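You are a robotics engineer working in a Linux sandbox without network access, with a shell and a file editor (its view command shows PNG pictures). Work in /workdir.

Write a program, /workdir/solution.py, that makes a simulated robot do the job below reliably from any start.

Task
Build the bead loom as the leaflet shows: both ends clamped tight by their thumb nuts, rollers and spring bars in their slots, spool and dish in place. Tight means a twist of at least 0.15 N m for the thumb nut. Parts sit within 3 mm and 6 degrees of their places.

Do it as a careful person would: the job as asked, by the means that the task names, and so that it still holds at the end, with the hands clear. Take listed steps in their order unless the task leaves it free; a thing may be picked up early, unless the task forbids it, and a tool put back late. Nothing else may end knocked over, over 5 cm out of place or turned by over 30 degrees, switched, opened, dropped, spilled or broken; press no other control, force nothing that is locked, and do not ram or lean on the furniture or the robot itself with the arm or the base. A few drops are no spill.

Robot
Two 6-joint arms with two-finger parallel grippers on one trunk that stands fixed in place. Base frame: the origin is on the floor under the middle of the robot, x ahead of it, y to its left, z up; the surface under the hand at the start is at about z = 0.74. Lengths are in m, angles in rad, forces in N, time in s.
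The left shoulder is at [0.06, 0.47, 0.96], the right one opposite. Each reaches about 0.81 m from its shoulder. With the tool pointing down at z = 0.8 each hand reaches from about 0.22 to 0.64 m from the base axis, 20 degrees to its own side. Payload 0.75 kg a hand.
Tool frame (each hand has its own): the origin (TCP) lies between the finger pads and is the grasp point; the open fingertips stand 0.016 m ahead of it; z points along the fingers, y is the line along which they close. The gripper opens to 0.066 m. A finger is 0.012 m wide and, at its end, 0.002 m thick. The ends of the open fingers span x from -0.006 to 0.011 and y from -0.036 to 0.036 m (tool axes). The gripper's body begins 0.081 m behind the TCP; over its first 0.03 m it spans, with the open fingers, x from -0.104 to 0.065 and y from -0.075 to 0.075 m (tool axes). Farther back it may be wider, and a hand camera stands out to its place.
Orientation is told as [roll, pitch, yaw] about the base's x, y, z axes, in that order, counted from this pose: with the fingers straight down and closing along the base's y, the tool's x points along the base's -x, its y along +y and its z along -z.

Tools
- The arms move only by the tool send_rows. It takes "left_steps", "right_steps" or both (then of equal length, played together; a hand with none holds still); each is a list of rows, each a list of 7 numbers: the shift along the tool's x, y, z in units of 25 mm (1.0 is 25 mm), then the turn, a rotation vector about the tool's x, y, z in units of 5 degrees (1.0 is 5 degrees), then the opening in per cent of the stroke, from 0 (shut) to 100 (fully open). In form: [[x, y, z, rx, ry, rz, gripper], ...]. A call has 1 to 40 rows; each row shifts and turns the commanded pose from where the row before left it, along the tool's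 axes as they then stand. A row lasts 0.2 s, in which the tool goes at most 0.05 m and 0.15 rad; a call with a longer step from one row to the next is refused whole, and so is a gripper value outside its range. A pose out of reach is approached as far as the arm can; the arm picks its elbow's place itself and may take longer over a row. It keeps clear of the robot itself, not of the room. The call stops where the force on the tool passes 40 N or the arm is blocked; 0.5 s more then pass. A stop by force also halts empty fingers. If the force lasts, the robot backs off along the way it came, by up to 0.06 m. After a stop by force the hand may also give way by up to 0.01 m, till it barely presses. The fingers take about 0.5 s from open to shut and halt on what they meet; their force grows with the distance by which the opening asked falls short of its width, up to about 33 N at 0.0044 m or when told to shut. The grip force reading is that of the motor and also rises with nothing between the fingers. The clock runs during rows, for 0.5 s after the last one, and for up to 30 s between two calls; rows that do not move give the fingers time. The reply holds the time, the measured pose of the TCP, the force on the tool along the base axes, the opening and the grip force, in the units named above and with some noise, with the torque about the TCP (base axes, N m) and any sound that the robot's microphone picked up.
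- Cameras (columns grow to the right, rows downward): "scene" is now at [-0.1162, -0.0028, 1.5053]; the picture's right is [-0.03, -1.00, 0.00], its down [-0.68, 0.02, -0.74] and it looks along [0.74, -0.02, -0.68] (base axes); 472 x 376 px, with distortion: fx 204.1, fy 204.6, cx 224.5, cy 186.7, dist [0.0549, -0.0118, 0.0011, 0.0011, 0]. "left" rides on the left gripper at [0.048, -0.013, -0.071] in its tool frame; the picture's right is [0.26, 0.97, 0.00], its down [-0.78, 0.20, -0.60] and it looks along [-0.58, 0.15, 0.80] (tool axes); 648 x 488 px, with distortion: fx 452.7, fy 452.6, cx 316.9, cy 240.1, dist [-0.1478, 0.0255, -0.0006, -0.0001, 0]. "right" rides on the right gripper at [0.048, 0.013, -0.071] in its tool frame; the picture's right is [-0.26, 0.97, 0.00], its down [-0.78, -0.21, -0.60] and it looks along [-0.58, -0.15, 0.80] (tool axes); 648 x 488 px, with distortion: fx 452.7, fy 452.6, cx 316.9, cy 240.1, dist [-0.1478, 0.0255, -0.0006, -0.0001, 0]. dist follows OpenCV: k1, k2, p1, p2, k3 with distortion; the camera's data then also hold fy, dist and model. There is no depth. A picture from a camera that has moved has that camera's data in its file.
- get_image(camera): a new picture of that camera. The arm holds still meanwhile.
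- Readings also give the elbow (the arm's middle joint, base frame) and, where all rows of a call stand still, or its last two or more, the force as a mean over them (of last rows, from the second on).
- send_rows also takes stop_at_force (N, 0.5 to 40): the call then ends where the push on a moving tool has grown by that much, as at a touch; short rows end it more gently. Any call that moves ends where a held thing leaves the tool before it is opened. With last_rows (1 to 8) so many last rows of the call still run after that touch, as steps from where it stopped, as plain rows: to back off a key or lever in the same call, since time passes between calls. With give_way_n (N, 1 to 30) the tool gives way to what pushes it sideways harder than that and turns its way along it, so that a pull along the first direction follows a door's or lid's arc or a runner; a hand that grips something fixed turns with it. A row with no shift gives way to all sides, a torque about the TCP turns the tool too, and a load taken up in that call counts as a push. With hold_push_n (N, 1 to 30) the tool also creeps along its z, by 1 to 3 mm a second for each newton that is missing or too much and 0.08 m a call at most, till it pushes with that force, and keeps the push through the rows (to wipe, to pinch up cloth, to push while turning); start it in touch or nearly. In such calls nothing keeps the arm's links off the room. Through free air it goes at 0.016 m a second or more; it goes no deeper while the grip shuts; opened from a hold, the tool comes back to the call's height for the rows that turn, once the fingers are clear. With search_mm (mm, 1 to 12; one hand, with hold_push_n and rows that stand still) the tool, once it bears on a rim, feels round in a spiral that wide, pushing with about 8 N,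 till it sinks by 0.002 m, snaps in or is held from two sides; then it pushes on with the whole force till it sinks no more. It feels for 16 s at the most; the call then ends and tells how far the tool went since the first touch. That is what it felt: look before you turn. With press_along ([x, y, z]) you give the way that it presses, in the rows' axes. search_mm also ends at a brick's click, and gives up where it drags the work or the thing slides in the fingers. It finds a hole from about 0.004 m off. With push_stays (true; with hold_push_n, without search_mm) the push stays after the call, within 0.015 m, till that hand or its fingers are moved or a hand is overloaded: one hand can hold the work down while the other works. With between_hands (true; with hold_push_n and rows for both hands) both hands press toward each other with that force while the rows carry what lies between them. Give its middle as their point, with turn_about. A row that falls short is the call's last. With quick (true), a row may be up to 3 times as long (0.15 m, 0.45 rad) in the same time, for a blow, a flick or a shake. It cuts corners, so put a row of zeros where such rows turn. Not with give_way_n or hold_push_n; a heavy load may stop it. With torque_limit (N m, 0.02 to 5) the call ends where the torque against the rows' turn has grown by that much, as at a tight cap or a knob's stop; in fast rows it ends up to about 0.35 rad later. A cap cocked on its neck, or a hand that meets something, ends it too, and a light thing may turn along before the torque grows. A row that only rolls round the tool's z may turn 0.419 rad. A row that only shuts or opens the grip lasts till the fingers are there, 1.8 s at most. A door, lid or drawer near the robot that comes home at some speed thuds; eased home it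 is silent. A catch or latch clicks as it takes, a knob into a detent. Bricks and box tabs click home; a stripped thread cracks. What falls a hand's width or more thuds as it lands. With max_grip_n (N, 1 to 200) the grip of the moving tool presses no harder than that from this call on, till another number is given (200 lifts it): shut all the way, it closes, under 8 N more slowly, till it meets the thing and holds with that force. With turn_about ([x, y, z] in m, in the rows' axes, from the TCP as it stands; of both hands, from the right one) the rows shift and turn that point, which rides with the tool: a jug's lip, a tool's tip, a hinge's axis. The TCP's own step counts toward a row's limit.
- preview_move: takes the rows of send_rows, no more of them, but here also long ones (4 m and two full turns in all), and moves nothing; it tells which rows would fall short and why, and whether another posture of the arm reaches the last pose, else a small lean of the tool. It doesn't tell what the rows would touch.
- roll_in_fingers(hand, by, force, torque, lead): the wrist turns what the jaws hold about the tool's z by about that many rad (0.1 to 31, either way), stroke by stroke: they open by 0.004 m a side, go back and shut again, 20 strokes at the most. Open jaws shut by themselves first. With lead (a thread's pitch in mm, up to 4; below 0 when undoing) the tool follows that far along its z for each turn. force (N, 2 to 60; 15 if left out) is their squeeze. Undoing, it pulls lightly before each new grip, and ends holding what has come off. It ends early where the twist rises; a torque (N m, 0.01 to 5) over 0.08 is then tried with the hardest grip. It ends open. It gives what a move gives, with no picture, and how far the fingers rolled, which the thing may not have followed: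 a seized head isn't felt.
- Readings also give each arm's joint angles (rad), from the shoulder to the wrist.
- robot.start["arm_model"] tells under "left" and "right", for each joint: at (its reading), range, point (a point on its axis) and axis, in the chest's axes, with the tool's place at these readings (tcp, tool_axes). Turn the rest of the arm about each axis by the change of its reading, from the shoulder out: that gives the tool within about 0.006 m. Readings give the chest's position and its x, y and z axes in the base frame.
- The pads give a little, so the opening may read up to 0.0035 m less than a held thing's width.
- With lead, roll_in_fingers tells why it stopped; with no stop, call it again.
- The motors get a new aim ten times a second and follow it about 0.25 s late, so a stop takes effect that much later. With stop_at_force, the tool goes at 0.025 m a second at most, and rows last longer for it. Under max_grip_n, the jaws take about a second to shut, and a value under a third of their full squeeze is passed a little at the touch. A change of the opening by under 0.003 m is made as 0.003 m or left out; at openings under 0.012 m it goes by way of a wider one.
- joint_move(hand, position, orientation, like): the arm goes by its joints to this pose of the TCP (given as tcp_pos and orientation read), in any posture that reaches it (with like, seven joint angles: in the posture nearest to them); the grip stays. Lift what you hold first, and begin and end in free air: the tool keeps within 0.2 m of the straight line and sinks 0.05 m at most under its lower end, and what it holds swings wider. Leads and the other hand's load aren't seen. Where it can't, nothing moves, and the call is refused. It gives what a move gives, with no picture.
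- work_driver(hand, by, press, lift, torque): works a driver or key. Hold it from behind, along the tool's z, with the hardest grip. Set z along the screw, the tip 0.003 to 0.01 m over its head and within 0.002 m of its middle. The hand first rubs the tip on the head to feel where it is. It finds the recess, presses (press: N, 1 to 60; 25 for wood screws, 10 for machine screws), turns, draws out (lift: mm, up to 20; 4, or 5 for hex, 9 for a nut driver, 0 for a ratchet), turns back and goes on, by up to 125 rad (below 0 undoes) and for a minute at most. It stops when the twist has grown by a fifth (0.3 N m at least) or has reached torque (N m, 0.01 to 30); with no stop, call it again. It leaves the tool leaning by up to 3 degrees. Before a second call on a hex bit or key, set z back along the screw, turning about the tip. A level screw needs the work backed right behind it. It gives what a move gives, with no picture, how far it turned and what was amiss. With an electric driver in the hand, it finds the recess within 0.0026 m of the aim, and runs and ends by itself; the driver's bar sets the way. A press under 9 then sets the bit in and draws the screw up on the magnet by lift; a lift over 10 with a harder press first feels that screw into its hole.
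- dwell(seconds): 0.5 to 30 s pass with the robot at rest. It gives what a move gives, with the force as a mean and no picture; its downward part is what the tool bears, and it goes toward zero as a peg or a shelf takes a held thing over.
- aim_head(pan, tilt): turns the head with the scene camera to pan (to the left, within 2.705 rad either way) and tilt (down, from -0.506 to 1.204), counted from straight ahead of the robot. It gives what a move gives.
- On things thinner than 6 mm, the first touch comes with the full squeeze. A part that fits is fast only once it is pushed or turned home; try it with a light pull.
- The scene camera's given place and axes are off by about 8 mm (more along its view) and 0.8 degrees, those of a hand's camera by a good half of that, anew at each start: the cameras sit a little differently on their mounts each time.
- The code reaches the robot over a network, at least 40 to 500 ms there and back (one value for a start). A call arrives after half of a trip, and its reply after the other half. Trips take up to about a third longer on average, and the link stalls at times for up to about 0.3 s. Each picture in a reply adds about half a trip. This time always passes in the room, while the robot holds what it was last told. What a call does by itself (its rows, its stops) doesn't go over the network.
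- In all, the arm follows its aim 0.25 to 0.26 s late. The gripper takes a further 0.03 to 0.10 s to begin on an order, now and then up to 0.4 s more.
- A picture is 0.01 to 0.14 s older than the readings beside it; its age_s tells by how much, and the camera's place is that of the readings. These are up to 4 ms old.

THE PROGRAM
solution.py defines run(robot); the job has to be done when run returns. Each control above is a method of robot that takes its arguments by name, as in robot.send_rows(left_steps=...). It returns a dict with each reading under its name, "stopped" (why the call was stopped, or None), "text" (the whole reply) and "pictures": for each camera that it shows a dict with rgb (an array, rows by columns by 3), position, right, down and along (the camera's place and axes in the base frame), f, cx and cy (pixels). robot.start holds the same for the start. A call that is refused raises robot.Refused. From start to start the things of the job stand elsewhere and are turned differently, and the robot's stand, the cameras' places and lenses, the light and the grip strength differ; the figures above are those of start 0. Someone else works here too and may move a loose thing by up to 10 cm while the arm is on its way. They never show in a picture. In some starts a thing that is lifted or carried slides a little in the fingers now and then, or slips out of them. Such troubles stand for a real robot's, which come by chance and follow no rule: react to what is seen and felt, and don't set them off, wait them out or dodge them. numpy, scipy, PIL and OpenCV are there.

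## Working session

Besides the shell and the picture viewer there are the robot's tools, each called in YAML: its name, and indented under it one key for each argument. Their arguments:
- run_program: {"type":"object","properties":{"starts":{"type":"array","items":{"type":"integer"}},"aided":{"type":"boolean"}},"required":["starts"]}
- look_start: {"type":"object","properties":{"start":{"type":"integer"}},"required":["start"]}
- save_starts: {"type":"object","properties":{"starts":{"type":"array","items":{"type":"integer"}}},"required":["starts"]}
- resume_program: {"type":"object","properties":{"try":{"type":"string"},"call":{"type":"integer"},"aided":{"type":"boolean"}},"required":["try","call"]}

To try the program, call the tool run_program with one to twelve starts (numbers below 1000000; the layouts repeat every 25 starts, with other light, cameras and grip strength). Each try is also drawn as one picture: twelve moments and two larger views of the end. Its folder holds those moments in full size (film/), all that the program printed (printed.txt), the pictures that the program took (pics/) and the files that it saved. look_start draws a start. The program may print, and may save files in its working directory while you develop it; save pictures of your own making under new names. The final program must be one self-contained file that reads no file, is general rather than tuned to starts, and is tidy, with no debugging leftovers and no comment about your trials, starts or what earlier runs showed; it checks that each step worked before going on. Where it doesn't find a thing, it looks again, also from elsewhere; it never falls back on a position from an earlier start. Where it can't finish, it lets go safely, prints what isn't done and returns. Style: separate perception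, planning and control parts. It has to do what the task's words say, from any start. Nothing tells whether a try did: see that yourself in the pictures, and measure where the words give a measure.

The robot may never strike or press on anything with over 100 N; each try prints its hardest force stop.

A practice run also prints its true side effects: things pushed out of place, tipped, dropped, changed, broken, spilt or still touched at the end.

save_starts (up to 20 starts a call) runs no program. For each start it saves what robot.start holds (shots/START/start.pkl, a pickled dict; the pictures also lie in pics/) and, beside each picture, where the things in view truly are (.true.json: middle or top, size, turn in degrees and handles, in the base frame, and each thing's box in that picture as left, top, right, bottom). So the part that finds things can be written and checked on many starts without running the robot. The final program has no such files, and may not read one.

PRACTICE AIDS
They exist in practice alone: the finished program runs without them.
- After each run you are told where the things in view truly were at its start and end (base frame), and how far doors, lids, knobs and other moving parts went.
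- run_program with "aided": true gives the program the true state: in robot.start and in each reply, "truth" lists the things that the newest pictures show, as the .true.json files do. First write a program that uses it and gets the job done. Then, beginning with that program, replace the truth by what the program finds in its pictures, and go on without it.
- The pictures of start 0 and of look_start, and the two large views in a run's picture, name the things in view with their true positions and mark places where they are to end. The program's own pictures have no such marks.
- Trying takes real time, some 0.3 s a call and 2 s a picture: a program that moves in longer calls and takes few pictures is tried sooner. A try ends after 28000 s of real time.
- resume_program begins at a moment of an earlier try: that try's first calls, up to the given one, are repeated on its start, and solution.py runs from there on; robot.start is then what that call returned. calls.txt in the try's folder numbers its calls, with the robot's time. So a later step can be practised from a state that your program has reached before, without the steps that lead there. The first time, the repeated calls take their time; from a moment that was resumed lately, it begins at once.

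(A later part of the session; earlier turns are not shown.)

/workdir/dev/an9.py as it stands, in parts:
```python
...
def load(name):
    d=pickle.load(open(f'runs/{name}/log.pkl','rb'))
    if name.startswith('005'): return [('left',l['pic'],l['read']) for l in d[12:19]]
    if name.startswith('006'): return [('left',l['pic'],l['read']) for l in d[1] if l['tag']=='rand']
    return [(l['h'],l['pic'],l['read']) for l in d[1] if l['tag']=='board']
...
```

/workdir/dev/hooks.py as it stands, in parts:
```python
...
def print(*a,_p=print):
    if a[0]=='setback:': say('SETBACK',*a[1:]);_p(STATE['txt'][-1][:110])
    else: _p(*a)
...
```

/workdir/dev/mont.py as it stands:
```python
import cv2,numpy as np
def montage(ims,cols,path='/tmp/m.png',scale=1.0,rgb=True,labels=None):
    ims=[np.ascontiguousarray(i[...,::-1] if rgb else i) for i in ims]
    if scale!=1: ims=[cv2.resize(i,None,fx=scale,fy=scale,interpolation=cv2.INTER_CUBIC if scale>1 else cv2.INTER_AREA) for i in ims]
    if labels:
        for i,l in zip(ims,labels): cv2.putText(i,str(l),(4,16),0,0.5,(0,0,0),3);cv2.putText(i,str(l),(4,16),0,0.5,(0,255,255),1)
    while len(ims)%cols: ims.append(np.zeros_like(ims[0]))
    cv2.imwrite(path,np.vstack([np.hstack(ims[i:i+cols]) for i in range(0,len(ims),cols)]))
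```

```bash
cd /workdir && ls runs/030_start49 && ls runs/030_start49/pics | awk '{print $1}' | tr '\n' ' ' | cut -c1-2500; echo; sed -n 1,200p runs/030_start49/log.txt | cut -c1-200 | grep -n -v "^$" | sed -n 60,140p; cat dev/m7.py | head -120
```

```text
calls.txt
film
film.png
log.pkl
log.txt
pics
printed.txt
solution.py
000_left.json 000_left.png 000_right.json 000_right.png 000_scene.json 000_scene.png 007_left.json 007_left.png 009_left.json 009_left.png 012_left.json 012_left.png 014_left.json 014_left.png 016_left.json 016_left.png 019_left.json 019_left.png 021_left.json 021_left.png 024_left.json 024_left.png 027_left.json 027_left.png 029_left.json 029_left.png 032_left.json 032_left.png 034_left.json 034_left.png 037_left.json 037_left.png 041_right.json 041_right.png 044_right.json 044_right.png 046_right.json 046_right.png 049_right.json 049_right.png 052_right.json 052_right.png 055_right.json 055_right.png 057_right.json 057_right.png 060_right.json 060_right.png 062_right.json 062_right.png 065_right.json 065_right.png 068_right.json 068_right.png 078_right.json 078_right.png 081_right.json 081_right.png 095_right.json 095_right.png 097_right.json 097_right.png 122_right.json 122_right.png 124_right.json 124_right.png 128_left.json 128_left.png 137_left.json 137_left.png 140_left.json 140_left.png 151_left.json 151_left.png 155_right.json 155_right.png 169_right.json 169_right.png 178_right.json 178_right.png 181_right.json 181_right.png 190_right.json 190_right.png 192_right.json 192_right.png 199_right.json 199_right.png 207_right.json 207_right.png 214_right.json 214_right.png 221_right.json 221_right.png 229_right.json 229_right.png 236_right.json 236_right.png 239_right.json 239_right.png 243_right.json 243_right.png 246_right.json 246_right.png 249_right.json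 249_right.png 253_right.json 253_right.png 256_right.json 256_right.png 259_right.json 259_right.png 263_right.json 263_right.png 266_right.json 266_right.png 269_right.json 269_right.png 273_right.json 273_right.png 276_right.json 276_right.png 282_right.json 282_right.png 284_right.json 284_right.png 288_left.json 288_left.png 296_left.json 296_left.png 299_left.json 299_left.png 309_left.json 309_left.png 311_left.json 311_left.png 313_left.json 313_left.png 315_left.json 315_left.png 317_left.json 317_left.png 323_left.json 323_left.png 332_left.json 332_left.png 335_left.json 335_left.png 343_left.json 343_left.png 345_left.json 345_left.png 348_left.json 348_left.png 350_left.json 350_left.png 352_left.json 352_left.png 358_left.json 358_left.png 366_left.json 366_left.png 369_left.json 369_left.png 378_left.json 378_left.png 380_left.json 380_left.png 382_left.json 382_left.png 384_left.json 384_left.png 386_left.json 386_left.png 392_left.json 392_left.png 401_left.json 401_left.png 404_lef

60:30 59s   fit 30 rack  m0.78 e0.78 p0.89 s0.67 [ 0.31 -0.54  0.19 -0.13  0.02 -0.1 ]
61:30 59s   cal [2.9 1.6 2.2 1.8 2.9 1.6 1.  2.2 1.7]
62:30 59s   fit 18 dish  m0.22 e0.22 p0.98 s1.00 [29.7   0.11  0.23  0.01  0.02 -0.  ]
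63:30 59s   fit 20 spool  m0.81 e0.85 p0.61 s0.42 [  0.15 -13.     0.16   0.22  -0.04  -0.  ]
64:31 65s   go l [ 320.27  378.81 1000.62] err [ 0.27 -1.19  0.62 -0.14 -0.18  0.08] F [6.1, -2.1, 0.9] w66.0
65:32 68s   go r [ 395.   -84.6 1007.8] err [-0.78  0.63 -1.21 -0.16 -0.06  0.23] F [-7.6, -6.5, -3.3] w66.0
66:33 68s   fit 33 board  m0.92 e0.92 p0.84 s0.81 [-2.43  0.62  3.97  0.81 -2.05  0.92]
67:33 68s   cal [2.9 1.6 2.2 1.8 2.9 1.6 1.  2.1 1.7 0.1]
68:34 74s   go r [450.01 -24.79 942.59] err [-0.52  0.46 -0.82  0.07  0.19  0.1 ] F [-7.0, -10.8, -0.9] w66.0
69:35 74s   fit 35 board  m0.91 e0.91 p0.78 s0.67 [-1.43 -0.1  -1.82  0.02  0.17  0.35]
70:35 74s   cal [2.9 1.6 2.2 1.8 2.9 1.6 1.1 2.1 1.7 1.  0.7]
71:36 77s   go r [352.66 -60.66 940.14] err [-0.56  0.01 -2.12 -0.37  0.14 -0.12] F [4.2, 9.5, -0.4] w66.0
72:37 77s   fit 37 board  m0.90 e0.90 p0.89 s0.72 [ 0.03 -0.24 -0.5   0.02  0.05 -0.02]
73:37 77s   cal [2.9 1.6 2.2 1.8 2.9 1.6 1.1 2.1 1.7 1.2 0.6 0.7]
74:38 80s   go r [463.73 -47.13 906.88] err [ 1.71 -3.59 -0.57 -0.25 -0.13 -0.17] F [-6.7, -6.1, 0.4] w66.0
75:39 80s   fit 39 board  m0.96 e0.96 p0.85 s0.69 [-0.03 -0.15  0.31 -0.08 -0.16 -0.17]
76:39 80s   cal [2.9 1.6 2.2 1.8 2.9 1.6 1.  2.1 1.7 1.1 0.6 1.  1.4]
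77:40 90s   go r [394.05 -35.82 962.83] err [-0.09 -0.2  -1.16  0.25  0.28  0.02] F [6.9, 8.1, -0.7] w66.0
78:41 90s   fit 41 board  m0.92 e0.92 p0.86 s0.78 [ 0.39 -0.08 -0.31  0.01 -0.14  0.03]
79:41 90s   cal [2.9 1.6 2.2 1.8 2.9 1.6 1.  2.1 1.7 1.4 0.8 1.  1.3 1.1]
80:42 96s   go r [ 287.88 -299.92 1014.54] err [ 0.63 -0.11  0.9   0.07 -0.63  0.11] F [4.9, 4.5, 0.3] w66.0
81:43 96s   fit 43 end  m0.81 e0.81 p0.90 s0.64 [  5.42  -6.93   0.03   0.21  -0.26 -20.57]
82:43 96s   fit 43 end  m0.29 e0.29 p0.80 s0.78 [-0.49 -1.22 -0.08  0.06 -0.   -0.27]
83:43 96s   fit 43 spool  m0.84 e0.84 p0.64 s1.00 [10.39  3.56 -0.44  0.09  0.12 -0.  ]
84:43 96s   fit 43 nut  m0.79 e0.86 p0.55 s1.00 [ 0.47  0.13 -0.7  -0.02  0.15 -0.  ]
85:43 96s   fit 43 nut  m0.86 e0.95 p0.54 s1.00 [-0.31 -0.26 -0.25  0.07 -0.07 -0.  ]
86:44 99s   go r [ 466.29 -198.1  1013.14] err [ 0.63 -1.38 -0.5  -0.2   0.1   0.33] F [-9.1, -5.1, -2.7] w66.0
87:45 99s   fit 45 dish  m0.91 e0.91 p0.69 s0.54 [-3.06 -9.2  -0.13  0.02 -0.07 -0.  ]
88:46 101s   go r [ 478.44 -321.61 1012.35] err [ 1.48 -0.03 -1.29 -0.06  0.09 -0.47] F [11.6, 4.5, 1.7] w66.0
89:47 101s   fit 47 dish  m0.22 e0.22 p1.00 s1.00 [-12.66  35.2   -0.01  -0.02  -0.02   0.  ]
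90:47 101s   fit 47 dish  m0.94 e0.94 p0.80 s1.00 [-2.21 -0.25  0.15  0.18 -0.09 -0.  ]
91:48 105s   go r [ 577.34 -385.7   895.19] err [ 0.68 -2.73 -0.06 -0.42 -0.03  0.14] F [-11.1, 0.0, -0.2] w66.0
92:49 105s   fit 49 end  m0.82 e0.82 p0.86 s0.99 [-1.85  1.16  0.07  0.26 -0.13 -0.03]
93:49 105s   cal [2.9 1.5 2.2 1.8 2.9 1.6 1.  2.1 1.7 1.4 0.7 1.2 1.3 1.1 1.3]
94:50 108s   go r [ 551.01 -360.88  865.3 ] err [-0.19 -0.16 -0.91 -0.03  0.09  0.11] F [9.1, 0.0, -2.9] w66.0
95:51 108s   fit 51 end  m0.84 e0.84 p0.80 s0.97 [ 0.72 -0.26  0.52  0.2  -0.04 -0.07]
96:51 108s   cal [2.9 1.6 2.2 1.8 2.9 1.6 1.1 2.1 1.7 1.3 0.8 1.2 1.5 1.5 1.5 1.5]
97:51 108s CHECKPOINT
98:51 108s CARRY_OUT right end[ 583.3 -332.5  740. ]->end[354.1 -23.9 760. ] cost 1.5 lean 0
99:51 108s TAKE right end[ 583.3 -332.5  740. ] 
100:52 117s   go r [ 613.44 -341.05  881.05] err [-0.31  1.04 -0.17  0.01 -0.02 -0.03] F [-15.3, -4.1, -0.4] w66.0
101:53 117s   fit 53 end  m0.79 e0.79 p0.93 s0.89 [-0.95 -0.15 -0.02 -0.07 -0.06 -0.02]
102:54 119s   go r [ 549.16 -319.4   842.43] err [ 0.9   0.4  -1.31 -0.13 -0.15  0.09] F [12.6, 4.3, -2.5] w66.0
103:55 120s   go r [ 547.47 -318.95  826.1 ] err [-0.79  0.85 -0.64  0.24 -0.28 -0.3 ] F [1.6, 0.3, 3.1] w66.0
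104:56 122s   go r [ 546.72 -319.07  763.33] err [-1.55  0.73 -0.65  0.11  0.19  0.09] F [-0.4, -0.7, 3.3] w66.0
105:57 123s   go r [ 547.52 -318.98  758.25] err [-0.74  0.82 -0.73 -0.1   0.32  0.08] F [-8.2, -1.8, 2.7] w66.0
106:58 125s   grip 0.0 -> 57.1 33.2 [ 548.73 -319.4   758.42]
107:58 125s LIFT right end[ 582.3 -332.7  740. ]
108:59 127s   go r [ 548.6  -319.23  787.45] err [-0.12  0.18 -0.98  0.06  0.16  0.  ] F [1.5, 0.2, -6.6] w57.1
109:59 127s BRING right end[354.1 -23.9 760. ]
110:60 132s   go r [ 364.11 -112.19  843.64] err [ 0.68  0.51  3.    0.16 -0.18  0.07] F [6.4, 8.5, -3.7] w57.1
111:61 132s   fit 61 end held m0.64 e0.73 p0.86 s0.23 [ 2.69  0.71 -0.19  0.35  0.29  0.49]
112:61 132s   fit 61 board  m0.74 e0.87 p0.76 s0.23 [ 0.44 -0.68  0.22  0.2  -0.14 -0.04]
113:62 135s   go r [391.21 -14.19 828.26] err [-0.22 -1.13 -2.25 -0.18  0.21 -0.07] F [-6.5, -9.6, -0.3] w57.1
114:63 136s   go r [391.81 -12.54 813.22] err [ 0.38  0.52  0.71  0.1  -0.06 -0.19] F [0.5, 1.0, 2.7] w57.1
115:64 136s   fit 64 end held m0.59 e0.68 p0.91 s0.23 [ 0.04 -0.04 -0.08  0.01  0.04 -0.09]
116:64 136s INSERT right end[354.5 -24.6 759.9] 
117:65 137s   go r [391.5  -13.01 805.32] err [ 0.03  0.07 -0.13  0.07 -0.02 -0.09] F [0.9, 1.6, 1.6] w57.1
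118:66 138s   go r [391.1  -12.48 798.43] err [-0.37  0.59  2.11  0.03  0.08 -0.09] F [-0.5, -2.3, 6.3] w57.1
119:67 139s   go r [391.2  -12.38 798.22] err [-0.27  0.69  8.79  0.07 -0.02 -0.09] F [-3.4, -4.1, 15.3] w57.1
120:68 140s   go r [389.19 -15.37 796.51] err [-2.28 -2.3  -5.72 -0.8   0.32  0.01] F [7.2, 8.5, -5.1] w57.1
121:69 142s   go r [389.88 -14.43 787.16] err [-1.59 -1.36 -0.35 -0.32  0.2   0.01] F [-1.7, -1.6, 4.3] w57.1
122:70 144s   go r [389.86 -15.   778.28] err [-1.6  -1.93  0.12 -0.48  0.32  0.18] F [-5.4, -8.5, 5.9] w57.1
123:71 144s   go r [390.16 -14.5  777.97] err [-1.31 -1.42  3.22 -0.37  0.37  0.42] F [-5.1, -8.6, 13.4] w57.1
124:71 144s RELEASE right end[353.1 -26.4 759.9]
125:73 147s   grip 66.0 -> 66.0 0.1 [390.37 -14.01 778.96]
126:74 149s   go r [390.26 -13.65 870.54] err [-0.2   0.52  1.47  0.39 -0.22  0.07] F [2.4, 2.0, -3.6] w66.0
127:74 149s CONFIRM right end[354.5 -24.6 759.9]
128:75 150s   go r [316.36 -35.76 919.98] err [-0.31  3.01  1.91  0.72 -0.49 -0.45] F [2.8, 5.1, -2.3] w66.0
129:76 150s   fit 76 loom1  m0.83 e0.83 p0.95 s0.94 [-0.86 -1.54 -0.36 -0.04 -0.13  0.38]
130:76 150s   fit 76 end  m0.77 e0.77 p0.97 s0.94 [-0.21  0.09  0.47 -0.01  0.06  0.29]
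131:76 150s CHECKPOINT
132:76 150s SLIDE_BOARD right end[353.8 -26.7 759.4]  
133:76 150s TAKE right end[353.8 -26.7 759.4] 
134:77 153s   go r [323.47 -35.49 900.89] err [-0.57  2.91  0.23  0.25  0.04  0.09] F [-1.7, -3.7, 0.6] w66.0
135:78 153s   fit 78 end  m0.73 e0.73 p0.97 s0.89 [-0.16  0.06 -0.11 -0.06 -0.    0.25]
136:79 155s   go r [346.4  -30.29 863.58] err [ 0.89 -0.94  0.09  0.15  0.09 -0.33] F [-5.5, -8.7, 0.3] w66.0
137:80 156s   go r [347.5  -30.24 847.23] err [ 1.98 -0.88  0.74  0.33 -0.39 -0.11] F [0.0, 1.4, 2.7] w66.0
138:81 157s   go r [346.29 -30.32 844.49] err [ 0.77 -0.97 -2.   -0.08  0.06  0.06] F [-5.7, -9.0, 0.3] w66.0
139:82 158s   go r [345.18 -28.18 807.29] err [-0.34  1.17  1.53 -0.09  0.06  0.06] F [1.2, 0.5, 3.1] w66.0
140:83 159s   go r [344.87 -28.86 801.09] err [-0.65  0.5   0.33 -0.09  0.05 -0.34] F [0.1, -1.5, 2.9] w66.0
PATIENCE=3
_run=run;_B=Builder.__init__
def run(robot):
    robot=Spy(robot)
    if RESUME:
        b=restore(robot,*RESUME);b.robot=robot
        Builder.__init__=lambda s,r:s.__dict__.update(b.__dict__)
    try: _run(robot);say('finished',echo=True)
    except Exception: say(traceback.format_exc()[-500:],echo=True)
    dump()
```

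```bash
cd /workdir && python - <<'E'
from PIL import Image
import glob
ids=['243_right','246_right','249_right','253_right','256_right','266_right','269_right','273_right','276_right']
W=Image.new('RGB',(648*3,488*3))
for i,n in enumerate(ids):
    W.paste(Image.open(f'runs/030_start49/pics/{n}.png'),((i%3)*648,(i//3)*488))
W.save('/tmp/a.png')
E
grep -n "CHECKPOINT\|SETBACK\|setback\|CARRY_OUT\|SEARCH" runs/030_start49/log.txt | cut -c1-160; cat runs/030_start49/printed.txt | tail -20; ls dev
```

```text
97:51 108s CHECKPOINT
98:51 108s CARRY_OUT right end[ 583.3 -332.5  740. ]->end[354.1 -23.9 760. ] cost 1.5 lean 0
131:76 150s CHECKPOINT
162:102 180s CHECKPOINT
163:102 180s CARRY_OUT left end[347.3 212.4 740. ]->end[481.   96.8 759.5] cost 1.5 lean 0
195:126 214s CHECKPOINT
196:126 214s CARRY_OUT right nut[ 500.4 -162.   739.3]->nut[336.4  15.6 770.1] cost 0.4 lean 0
210:136 235s SETBACK the right arm was stopped: stopped in row 5 (right hand): the held thing left the tool; the commanded pose is now the measured one
215:140 240s CHECKPOINT
216:140 240s CARRY_OUT right nut[ 561.  -173.4  739.7]->nut[336.4  15.6 770.1] cost 0.5 lean 10
245:161 269s CHECKPOINT
345:241 562s CHECKPOINT
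346:241 562s SEARCH 
349:243 564s CHECKPOINT
350:243 564s CARRY_OUT left nut[420.3 -43.7 739.3]->nut[444.9  69.1 769.7] cost 0.9 lean 20
398:274 616s SETBACK the nut isn't in its place
403:278 621s CHECKPOINT
404:278 621s CARRY_OUT left nut[446.   68.5 765.1]->nut[444.5  69.5 769.3] cost 1.1 lean 0
450:307 678s SETBACK the nut isn't in its place
455:311 683s CHECKPOINT
456:311 683s CARRY_OUT left nut[443.7  71.2 764.2]->nut[443.9  71.1 769.8] cost 1.0 lean 0
502:340 728s SETBACK the nut isn't in its place
507:344 734s CHECKPOINT
508:344 734s CARRY_OUT left nut[443.3  70.7 764.8]->nut[443.7  70.9 769.6] cost 0.8 lean 0
554:373 778s SETBACK the nut isn't in its place
136 235s SETBACK the right arm was stopped: stopped in row 5 (right hand): the held thing left the tool; the c
274 616s SETBACK the nut isn't in its place
307 678s SETBACK the nut isn't in its place
340 728s SETBACK the nut isn't in its place
373 778s SETBACK the nut isn't in its place
not done: nut, roller, bar, spool, dish
379 790s finished
an1.py
an10.py
an11.py
an12.py
an13.py
an14.py
an15.py
an16.py
an2.py
an3.py
an4.py
an5.py
an6.py
an7.py
an8.py
an9.py
base.py
ck.py
dry.py
e1.py
e2.py
e3.py
e4.py
e5.py
e6.py
e7.py
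e8.py
e9.py
ed.py
fr.py
geo.py
hooks.py
kin.py
layouts.py
lib.py
m1.py
m10.py
m11.py
m12.py
m13.py
m14.py
m15.py
m2.py
m3.py
m4.py
m5.py
m6.py
m7.py
m8.py
m9.py
mk.py
mont.py
multi.py
plot.py
show.py
t1.py
```

View /tmp/a.png

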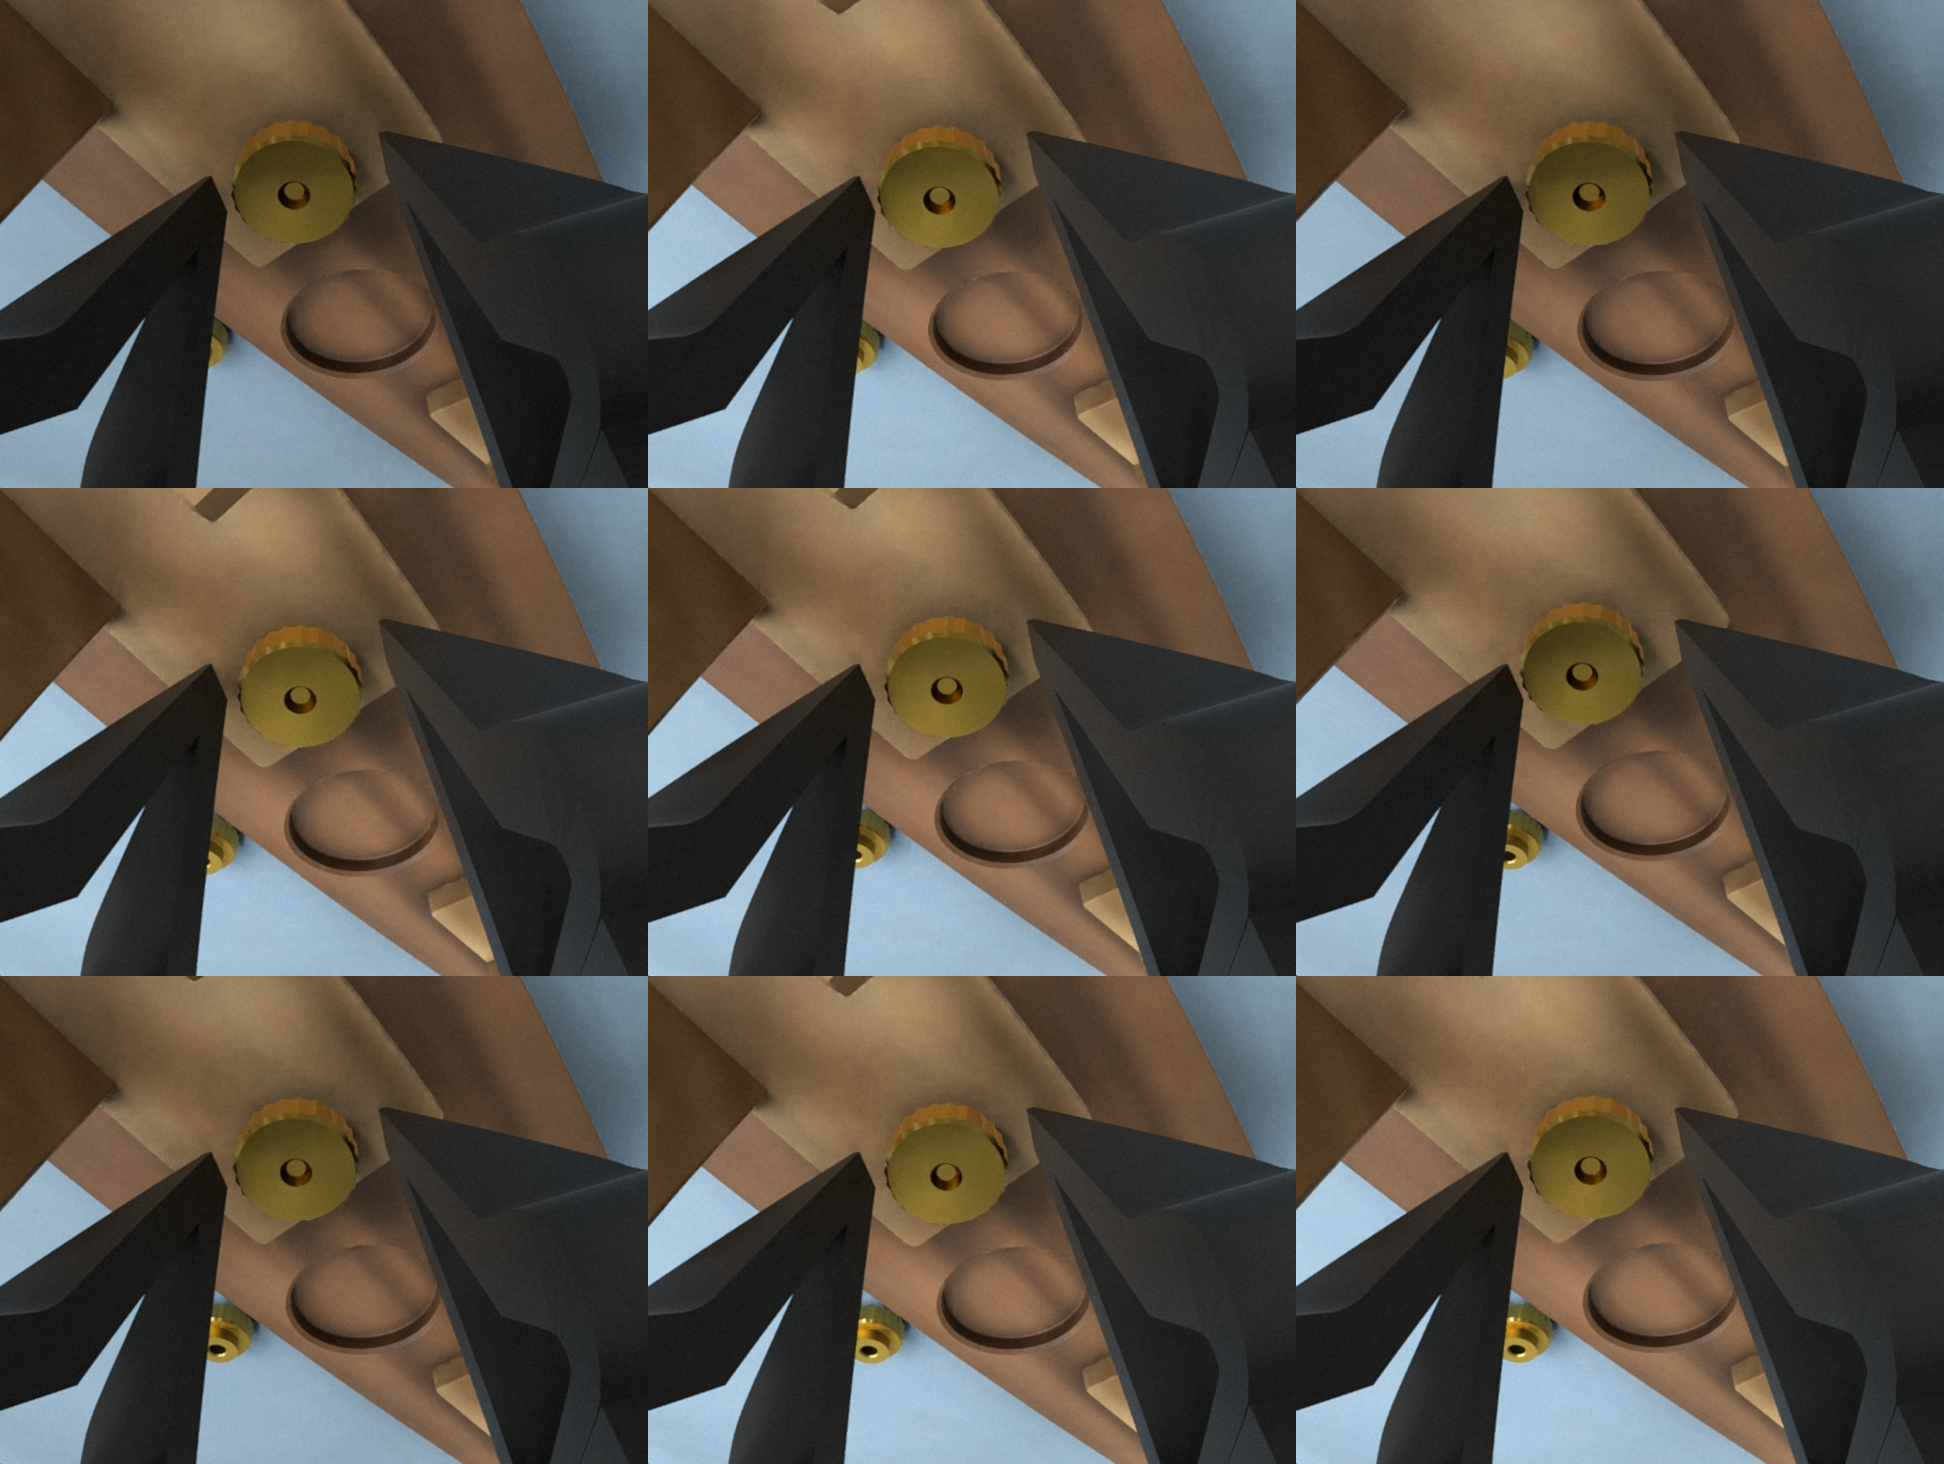

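```bash
cd /workdir && python - <<'E'
from PIL import Image
ids=['284_right','288_left','296_left','309_left','311_left','313_left']
W=Image.new('RGB',(648*3,488*2))
for i,n in enumerate(ids):
    W.paste(Image.open(f'runs/030_start49/pics/{n}.png'),((i%3)*648,(i//3)*488))
W.save('/tmp/a.png')
E
cat dev/hooks.py; cat dev/show.py dev/ck.py dev/multi.py dev/mk.py dev/ed.py; nproc
```

```text
# ---- development hooks ----
import pickle,base64,zlib,time,traceback
np.set_printoptions(precision=2,suppress=True,linewidth=200)
LOG=[];STATE={'n':0,'t':0,'txt':[]}
def say(*a,echo=False):
    s='%d %.0fs '%(STATE['n'],STATE['t'])+' '.join(str(x) for x in a);STATE['txt'].append(s)
    if echo: print(s)
class Spy:
    def __init__(s,robot): s.__dict__['r']=robot
    def __getattr__(s,k):
        v=getattr(s.r,k)
        if not callable(v) or k=='Refused': return v
        def f(**kw):
            STATE['n']+=1;r=v(**kw);STATE['t']=r.get('t',STATE['t'])
            if k=='get_image': STATE['pic']=STATE['n']
            elif k!='send_rows' or r.get('stopped') or r.get('sound') or 'sound' in r['text']: say(k,{a:b for a,b in kw.items() if 'steps' not in a and a not in('like','position','orientation')},'stopped:',r.get('stopped'),'' if k=='joint_move' else [l for l in r['text'].split('\n') if not l.startswith(('left_','right_','chest','head','t:'))])
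            return r
        return f
LOOMS={'loom'+''.join(map(str,s)):draw_loom(s) for s in[(),(0,),(1,),(0,1)]}
def kind_of(sh): return [k for k,v in {**SHAPES,**LOOMS}.items() if v is sh][0]
def wrap_(cls,name,after=None,before=None):
    f=getattr(cls,name)
    def g(self,*a,**k):
        if before: before(self,*a,**k)
        r=f(self,*a,**k)
        if after: after(self,r,*a,**k)
        return r
    setattr(cls,name,g)
U6=np.r_[[MM]*3,[DEG]*3]
def _look(arm,v): v.no=STATE['pic'];v.width=arm.width
wrap_(Arm,'look',_look)
def _match(f,m,g,*a,**k):
    v=f.view;held=f.mask is v.covered
    LOG.append(dict(tag='fit',no=v.no,hand=v.hand,kind=kind_of(f.shape),camera=v.camera,tool=v.tool,joints=v.joints,width=v.width,tint=v.tint,guess=g.frame,spread=g.spread,axes=g.axes,frame=m.frame,merit=m.merit,held=held,blockers=[(kind_of(s),T) for s,T in f.blockers[:len(f.blockers)-held]]))
    say('  fit',v.no,kind_of(f.shape),'held'*held,'m%.2f e%.2f p%.2f s%.2f'%(m.merit,m.edges,m.paint,m.sight),g.axes.T@offset(g.frame,m.frame)/U6)
wrap_(Fitter,'match',_match)
def _follow(arm,r,legs,*a,**k):
    g=legs[-1][-1];T=arm.calibration.tool(g)
    LOG.append(dict(tag='go',n=STATE['n'],hand=arm.hand,goal=g,q=arm.joints,aim=arm.aim,heading=arm.heading,force=arm.reply[arm.hand+'_ft_force'],t=STATE['t']))
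    say('  go',arm.hand[0],arm.tool[:3,3]*1e3,'err',offset(T,arm.tool)/U6,'F',arm.reply[arm.hand+'_ft_force'],'w%.1f'%(arm.width*1e3))
wrap_(Arm,'follow',_follow)
wrap_(Arm,'grip',lambda arm,r,o:say('  grip %.1f -> %.1f'%(o*1e3,arm.width*1e3),arm.reply[arm.hand+'_gripper_force'],arm.tool[:3,3]*1e3))
wrap_(Arm,'ratchet',lambda arm,r,*a:say('  ratchet',a[1:],'twist',r,'w%.1f'%(arm.width*1e3),arm.reply[arm.hand+'_gripper_force'],arm.tool[:3,3]*1e3))
_cal=calibrate
def calibrate(c,S):
    e=_cal(c,S);say('  cal',e.round(1));return e
def _desc(x):
    if isinstance(x,(Thing,Seat)): return '%s%s'%(x.kind,(x.frame[:3,3]*1e3).round(1))
    if isinstance(x,Arm): return x.hand
    if isinstance(x,Move): return '%s %s->%s cost %.1f lean %.0f'%(x.arm.hand,_desc(x.thing),_desc(x.seat),x.cost,np.degrees(np.arcsin(x.grip.local[0,2])))
    return ''
for _n in('take','lift','release','bring','insert','slide_board','carry_out','tighten','search','inspect','recover','confirm'):
    if hasattr(Builder,_n): wrap_(Builder,_n,before=(lambda n:lambda b,*a,**k:say(n.upper(),*map(_desc,a)))(_n))
wrap_(Builder,'advance',before=lambda b:checkpoint(b))
def print(*a,_p=print):
    if a[0]=='setback:': say('SETBACK',*a[1:]);_p(STATE['txt'][-1][:110])
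    else: _p(*a)
def checkpoint(b):
    def enc(o):
        if isinstance(o,Shape): return kind_of(o)
        if isinstance(o,Spy): return 'robot'
        if isinstance(o,View): return 'view:'+o.hand
    import io;f=io.BytesIO();p=pickle.Pickler(f);p.persistent_id=lambda o:enc(o) or ('class:'+o.__name__ if isinstance(o,type) and globals().get(o.__name__) is o and o.__name__ in OWN else None);p.dump(b)
    STATE.setdefault('ck',{})[STATE['n']]=zlib.compress(f.getvalue());say('CHECKPOINT')
OWN=('Builder','Arm','World','Thing','Seat','Clutter','Calibration','Kinematics','Sighting','Grip','Move')
def restore(robot,n,data):
    import io;u=pickle.Unpickler(io.BytesIO(zlib.decompress(base64.b64decode(data))))
    u.persistent_load=lambda k:robot if k=='robot' else None if k.startswith('view:') else globals()[k[6:]] if k.startswith('class:') else {**SHAPES,**LOOMS}[k]
    STATE['n']=n;b=u.load()
    if 'patch' in globals(): patch(b)
    return b
def dump():
    open('log.txt','w').write('\n'.join(STATE['txt'])+'\n');pickle.dump((LOG,STATE.get('ck',{})),open('log.pkl','wb'))
"""show.py TRY [picture numbers]: overlays of the fits"""
from lib import *
def getview(d,no,e=None):
    calls=[int(l.split()[0]) for l in open(d+'/calls.txt') if 'get_image' in l];fs=[f for f in sorted(glob.glob(f'{d}/pics/*.png'),key=lambda f:int(f.split('/')[-1].split('_')[0])) if '/000_' not in f]
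    f=fs[calls.index(no)-len(calls)];p=json.load(open(f[:-4]+'.json'));p['rgb']=cv2.imread(f)[...,::-1].copy();v=View(p)
    if e: v.hand=e['hand'];v.joints=e['joints'];v.tool=e['tool'];v.camera=e['camera'];v.gripper=fingers(e['width']);v.tint=e['tint'];v.clear=v.covered&~v.silhouette(v.gripper,v.tool,4)
    return v
def fitter_of(v,e): return Fitter(v,SHAPES[e['kind']],[(SHAPES[k],T) for k,T in e['blockers']],e['held'])
def guess_of(e): return Guess(e['guess'],e['spread'][:3],e['spread'][3:],e['axes'][:3,:3])
def loadrun(t):
    d=glob.glob(f'/workdir/runs/{t}*')[0];return d,pickle.load(open(d+'/log.pkl','rb'))[0]
if __name__=='__main__':
    d,L=loadrun(sys.argv[1]);F=[e for e in L if e['tag']=='fit'];args=sys.argv[2:];sc=1
    if args and args[0].startswith('x'): sc=float(args.pop(0)[1:])
    nos=list(map(int,args)) or sorted({e['no'] for e in F});ims=[];lab=[]
    for no in nos:
        E=[e for e in F if e['no']==no];v=getview(d,no,E[0] if E else None);im=np.uint8(np.clip(cv2.resize(v.image,None,fx=sc,fy=sc,interpolation=cv2.INTER_CUBIC),0,255))
        for e in sorted(E,key=lambda e:e['merit']):
            if e['merit']>.4 or e['merit']==max(x['merit'] for x in E if x['kind']==e['kind']):
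                v.camera=e['camera'];drawfit(v,SHAPES[e['kind']],e['frame'],im,sc,(0,255,0) if e['merit']>GOOD[e['kind']] else (255,0,0),fitter_of(v,e))
        ims.append(im);lab.append(no)
    n=len(ims);cols=1 if n==1 else 2 if n<=4 else 3 if n<=9 else 4 if n<=16 else 5
    montage(ims,cols,labels=lab,scale=min(1,2100/(cols*ims[0].shape[1])))
from show import *
import io,zlib
def loadck(t,n):
    d=glob.glob(f'/workdir/runs/{t}*')[0];data=pickle.load(open(d+'/log.pkl','rb'))[1][n]
    u=pickle.Unpickler(io.BytesIO(zlib.decompress(data)))
    u.persistent_load=lambda k:None if k=='robot' or k.startswith('view:') else globals()[k[6:]] if k.startswith('class:') else SHAPES[k]
    return u.load()
"""multi.py TRY:no TRY:no ...: overlays from several runs"""
from show import *
ims=[];lab=[];sc=1
for a in sys.argv[1:]:
    if a[0]=='x': sc=float(a[1:]);continue
    t,ns=a.split(':');d,L=loadrun(t)
    for no in map(int,ns.split(',')):
        E=[e for e in L if e['tag']=='fit' and e['no']==no];v=getview(d,no,E[0] if E else None);im=np.uint8(np.clip(cv2.resize(v.image,None,fx=sc,fy=sc,interpolation=cv2.INTER_CUBIC),0,255))
        for e in sorted(E,key=lambda e:e['merit']):
            if e['merit']>.45 or e['merit']==max(x['merit'] for x in E if x['kind']==e['kind']):
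                v.camera=e['camera'];drawfit(v,SHAPES[e['kind']],e['frame'],im,sc,(0,255,0) if e['merit']>GOOD[e['kind']] else (255,0,0),fitter_of(v,e))
        ims.append(im);lab.append(f'{t}:{no}')
n=len(ims);cols=1 if n==1 else 2 if n<=4 else 3 if n<=9 else 4
montage(ims,cols,labels=lab,scale=min(1,2100/(cols*ims[0].shape[1])))
"""mk.py MAIN [TRY CALL]: builds solution.py with hooks"""
import sys,glob,pickle,base64
s=''.join(open(f).read() for f in sorted(glob.glob('/workdir/src/*.py')))
if len(sys.argv)>1:
    s+=open('/workdir/dev/hooks.py').read()
    ck=None
    if len(sys.argv)>2:
        n=int(sys.argv[3]);ck=(n,base64.b64encode(pickle.load(open(glob.glob(f'/workdir/runs/{sys.argv[2]}*')[0]+'/log.pkl','rb'))[1][n]).decode())
    s+='\nRESUME=%r\n'%(ck,)+open(sys.argv[1]).read()
open('/workdir/solution.py','w').write(s);compile(s,'solution.py','exec')
import glob
def sub(n,a,b):
    f=glob.glob(f'/workdir/src/{n}_*')[0] if isinstance(n,int) else n
    s=open(f).read();assert s.count(a)==1,(f,a,s.count(a));open(f,'w').write(s.replace(a,b))
def cut(n,a,b,new):
    """replace from the start of a up to the start of b (or the end if b is None)"""
    f=glob.glob(f'/workdir/src/{n}_*')[0] if isinstance(n,int) else n
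    s=open(f).read();assert s.count(a)==1,(f,a,s.count(a));i=s.index(a);j=len(s) if b is None else s.index(b,i+1);open(f,'w').write(s[:i]+new+s[j:])
2
```

View /tmp/a.png

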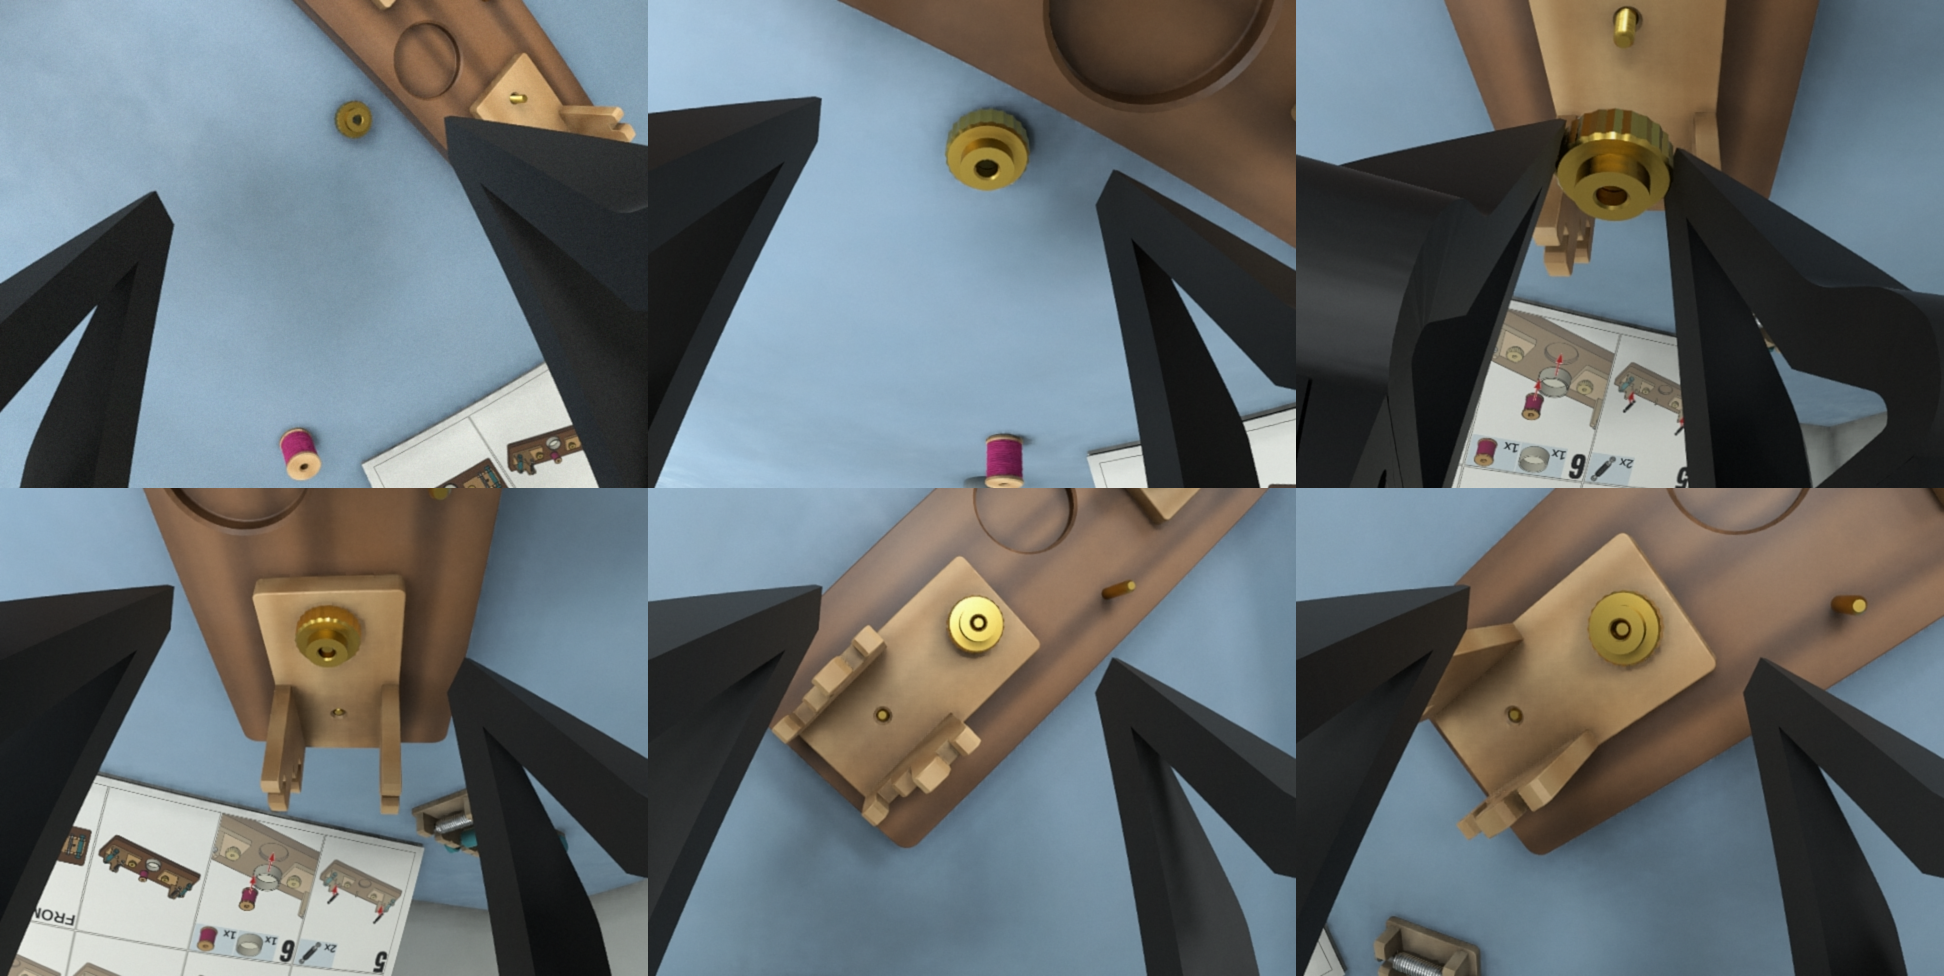

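```bash
cd /workdir && cp -r src src_bak_030 && cat dev/lib.py | head -60 && python -c "
import json,glob
f=sorted(glob.glob('shots/*/pics/*scene.true.json'))[0];print(f);d=json.load(open(f));print(json.dumps(d)[:1800])"; sed -n 205,216p runs/030_start49/log.txt | cut -c1-330; grep -l "left the tool" runs/*/printed.txt
```

```text
import sys,pickle,time,json,glob
sys.path.insert(0,'/workdir/dev')
from mont import montage
for f in sorted(glob.glob('/workdir/src/[1-6]_*.py')): exec(compile(open(f).read(),f,'exec'))
np.set_printoptions(precision=2,suppress=True,linewidth=180)
LOOMS={'loom'+''.join(map(str,s)):draw_loom(s) for s in[(),(0,),(1,),(0,1)]};SHAPES.update(LOOMS);GOOD.update({k:.5 for k in LOOMS})
def reading(r,h): return pose(Rotation.from_euler('xyz',r[h+'_orientation']).as_matrix()@TOOL_DOWN,r[h+'_tcp_pos'])
def drawfit(v,shape,T,im=None,scale=1,col=(0,255,0),ft=None):
    if im is None: im=np.uint8(np.clip(cv2.resize(v.image,None,fx=scale,fy=scale,interpolation=cv2.INTER_CUBIC),0,255))
    P,A=shape.contour(carry(inverse(T),v.camera[:3,3]));W=carry(T,P);uv=v.pixels(W);d=unit(v.pixels(carry(T,P+1e-4*A))-uv)
    ok=ft.in_sight(W) if ft else v.look_up(v.covered,uv)
    for u,t in zip((uv[ok]+.5)*scale-.5,d[ok]*1.1*scale): cv2.line(im,tuple(np.int32((u-t)*16)),tuple(np.int32((u+t)*16)),col,1,cv2.LINE_AA,4)
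    return im
def bundle(fitters,Ts,guesses,make,par,free,iters=3):
    from scipy.optimize import least_squares
    from scipy.spatial import cKDTree
    par=dict(par);Ts=list(Ts);nf=len(free)
    for it in range(iters):
        sh=make(**par);dsh=[make(**{**par,k:par[k]+.002}) for k in free];data=[]
        for i,f in enumerate(fitters):
            f.shape=sh;v=f.view;Ts[i]=T=f.refine(Ts[i],guesses[i],(4,3,2)).frame;eye=carry(inverse(T),v.camera[:3,3])
            P,A=sh.contour(eye);ok=f.in_sight(carry(T,P));P,A=P[ok],A[ok];dP=[]
            for d in dsh:
                Q=d.contour(eye)[0];dd,j=cKDTree(Q).query(P);dP.append((Q[j]-P)*(dd<1e-5*5)[:,None]/.002)
            uv=v.pixels(carry(T,P));n=unit(v.pixels(carry(T,P+1e-4*A))-uv)[:,::-1]*[-1,1];off,st=v.find_edges(uv,n,4,f.paint)
            data.append((P,np.array(dP),uv+off[:,None]*n,n,np.sqrt(np.clip((st-2)/5,0,1))))
        def res(x):
            o=[x[:nf]*.3]
            for i,(P,dP,tg,n,w) in enumerate(data):
                T=nudge(Ts[i],x[nf+6*i:][:6]*1e-3);g=guesses[i]
                o+=[w*((tg-fitters[i].view.pixels(carry(T,P+np.tensordot(x[:nf],dP,1))))*n).sum(1),g.axes.T@offset(g.frame,T)/g.spread*.5]
            return np.concatenate(o)
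        r=least_squares(res,np.zeros(nf+6*len(Ts)),loss='cauchy',f_scale=.6,max_nfev=20)
        for k,d in zip(free,r.x): par[k]+=d
        Ts=[nudge(T,r.x[nf+6*i:][:6]*1e-3) for i,T in enumerate(Ts)]
    print({k:round(float(x),3) for k,x in par.items()},'med %.2f'%np.median(np.abs(r.fun)))
    return par,Ts
def mkview(pic,h,told,cal,width=.066,tint=None):
    v=View(pic);v.hand=h;v.joints=cal.kinematics.solve(v.told@inverse(told));v.place(cal,fingers(width))
    v.tint=tint or v.table_tint();return v
def replace(v,cal): v.place(cal,v.gripper);return v
shots/0/pics/000_scene.true.json
{"time_s": 0.0, "things": [{"name": "bead loom board", "centre": [0.461, 0.059, 0.763], "size": [0.336, 0.12, 0.046], "yaw": 20.0, "tilt": 0, "foot_top_z": [0.74, 0.786], "box": [187, 197, 234, 262]}, {"name": "bead loom end", "centre": [0.42, 0.29, 0.771], "size": [0.112, 0.058, 0.063], "yaw": -43.0, "tilt": 0, "foot_top_z": [0.74, 0.803], "box": [140, 219, 170, 248]}, {"name": "warp roller", "centre": [0.576, 0.346, 0.756], "size": [0.018, 0.018, 0.078], "yaw": -71.0, "tilt": 90, "foot_top_z": [0.746, 0.766], "box": [147, 201, 153, 214]}, {"name": "spring bar", "centre": [0.588, 0.31, 0.755], "size": [0.012, 0.012, 0.07], "yaw": -71.0, "tilt": 90, "foot_top_z": [0.748, 0.762], "box": [156, 200, 160, 211]}, {"name": "bead loom end", "centre": [0.45, -0.17, 0.771], "size": [0.112, 0.058, 0.063], "yaw": -40.0, "tilt": 0, "foot_top_z": [0.74, 0.803], "box": [246, 210, 270, 238]}, {"name": "warp roller", "centre": [0.601, 0.274, 0.756], "size": [0.018, 0.018, 0.078], "yaw": -71.0, "tilt": 90, "foot_top_z": [0.746, 0.766]}, {"name": "spring bar", "centre": [0.613, 0.239, 0.755], "size": [0.012, 0.012, 0.07], "yaw": -71.0, "tilt": 90, "foot_top_z": [0.748, 0.762], "box": [172, 196, 176, 207]},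 {"name": "bead dish", "centre": [0.614, -0.265, 0.751], "size": [0.05, 0.05, 0.022], "yaw": 75.0, "tilt": 0, "foot_top_z": [0.74, 0.762], "box": [266, 193, 275, 203]}, {"name": "warp spool", "centre": [0.705, -0.302, 0.757], "size": [0.028, 0.028, 0.034], "yaw": 59.0, "tilt": 0, "foot_top_z": [0.74, 0.774]}, {"name": "thumb nut", "centre": [0.624, -0.117, 0.747], "size": [0.026, 0.026, 0.014], "yaw": -116.0, "tilt": 0, "foot_top_z": [0.74, 0.754], "box": [240, 196, 245, 200]}, {"name": "thumb nut", "centre": [0.586, -0.199, 0.747], "size": [0.026, 0.026, 0.014], "yaw": -154.0, "tilt": 
134 230s   grip 0.0 -> 24.8 33.0 [ 498.98 -161.89  761.24]
134 230s LIFT right nut[ 498.1 -162.5  739.4]
135 231s   go r [ 497.87 -161.34  788.98] err [-1.11  0.55 -2.26  0.09  0.4   0.07] F [1.3, 1.0, -5.7] w24.8
135 231s BRING right nut[336.4  15.6 770.1]
136 235s send_rows {} stopped: stopped in row 5 (right hand): the held thing left the tool; the commanded pose is now the measured one ["right joints allow a turn about the tool's z of: [2.793, -3.142]", 'stopped in row 5 (right hand): the held thing left the tool; the commanded pose is now the measured one']
136 235s SETBACK the right arm was stopped: stopped in row 5 (right hand): the held thing left the tool; the commanded pose is now the measured one
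136 235s RECOVER
138 238s   grip 10.0 -> 9.9 0.0 [427.3  -63.65 832.45]
139 239s   go r [425.91 -64.98 871.27] err [-1.39 -1.33  1.27 -0.08  0.09  0.  ] F [1.4, 1.8, -5.6] w9.9
140 240s joint_move {'hand': 'right'} stopped: None 
140 240s CHECKPOINT
140 240s CARRY_OUT right nut[ 561.  -173.4  739.7]->nut[336.4  15.6 770.1] cost 0.5 lean 10
runs/017_start2/printed.txt
runs/019_start10/printed.txt
runs/024_start12/printed.txt
runs/024_start6/printed.txt
runs/029_start18/printed.txt
runs/029_start22/printed.txt
runs/030_start23/printed.txt
runs/030_start49/printed.txt
```

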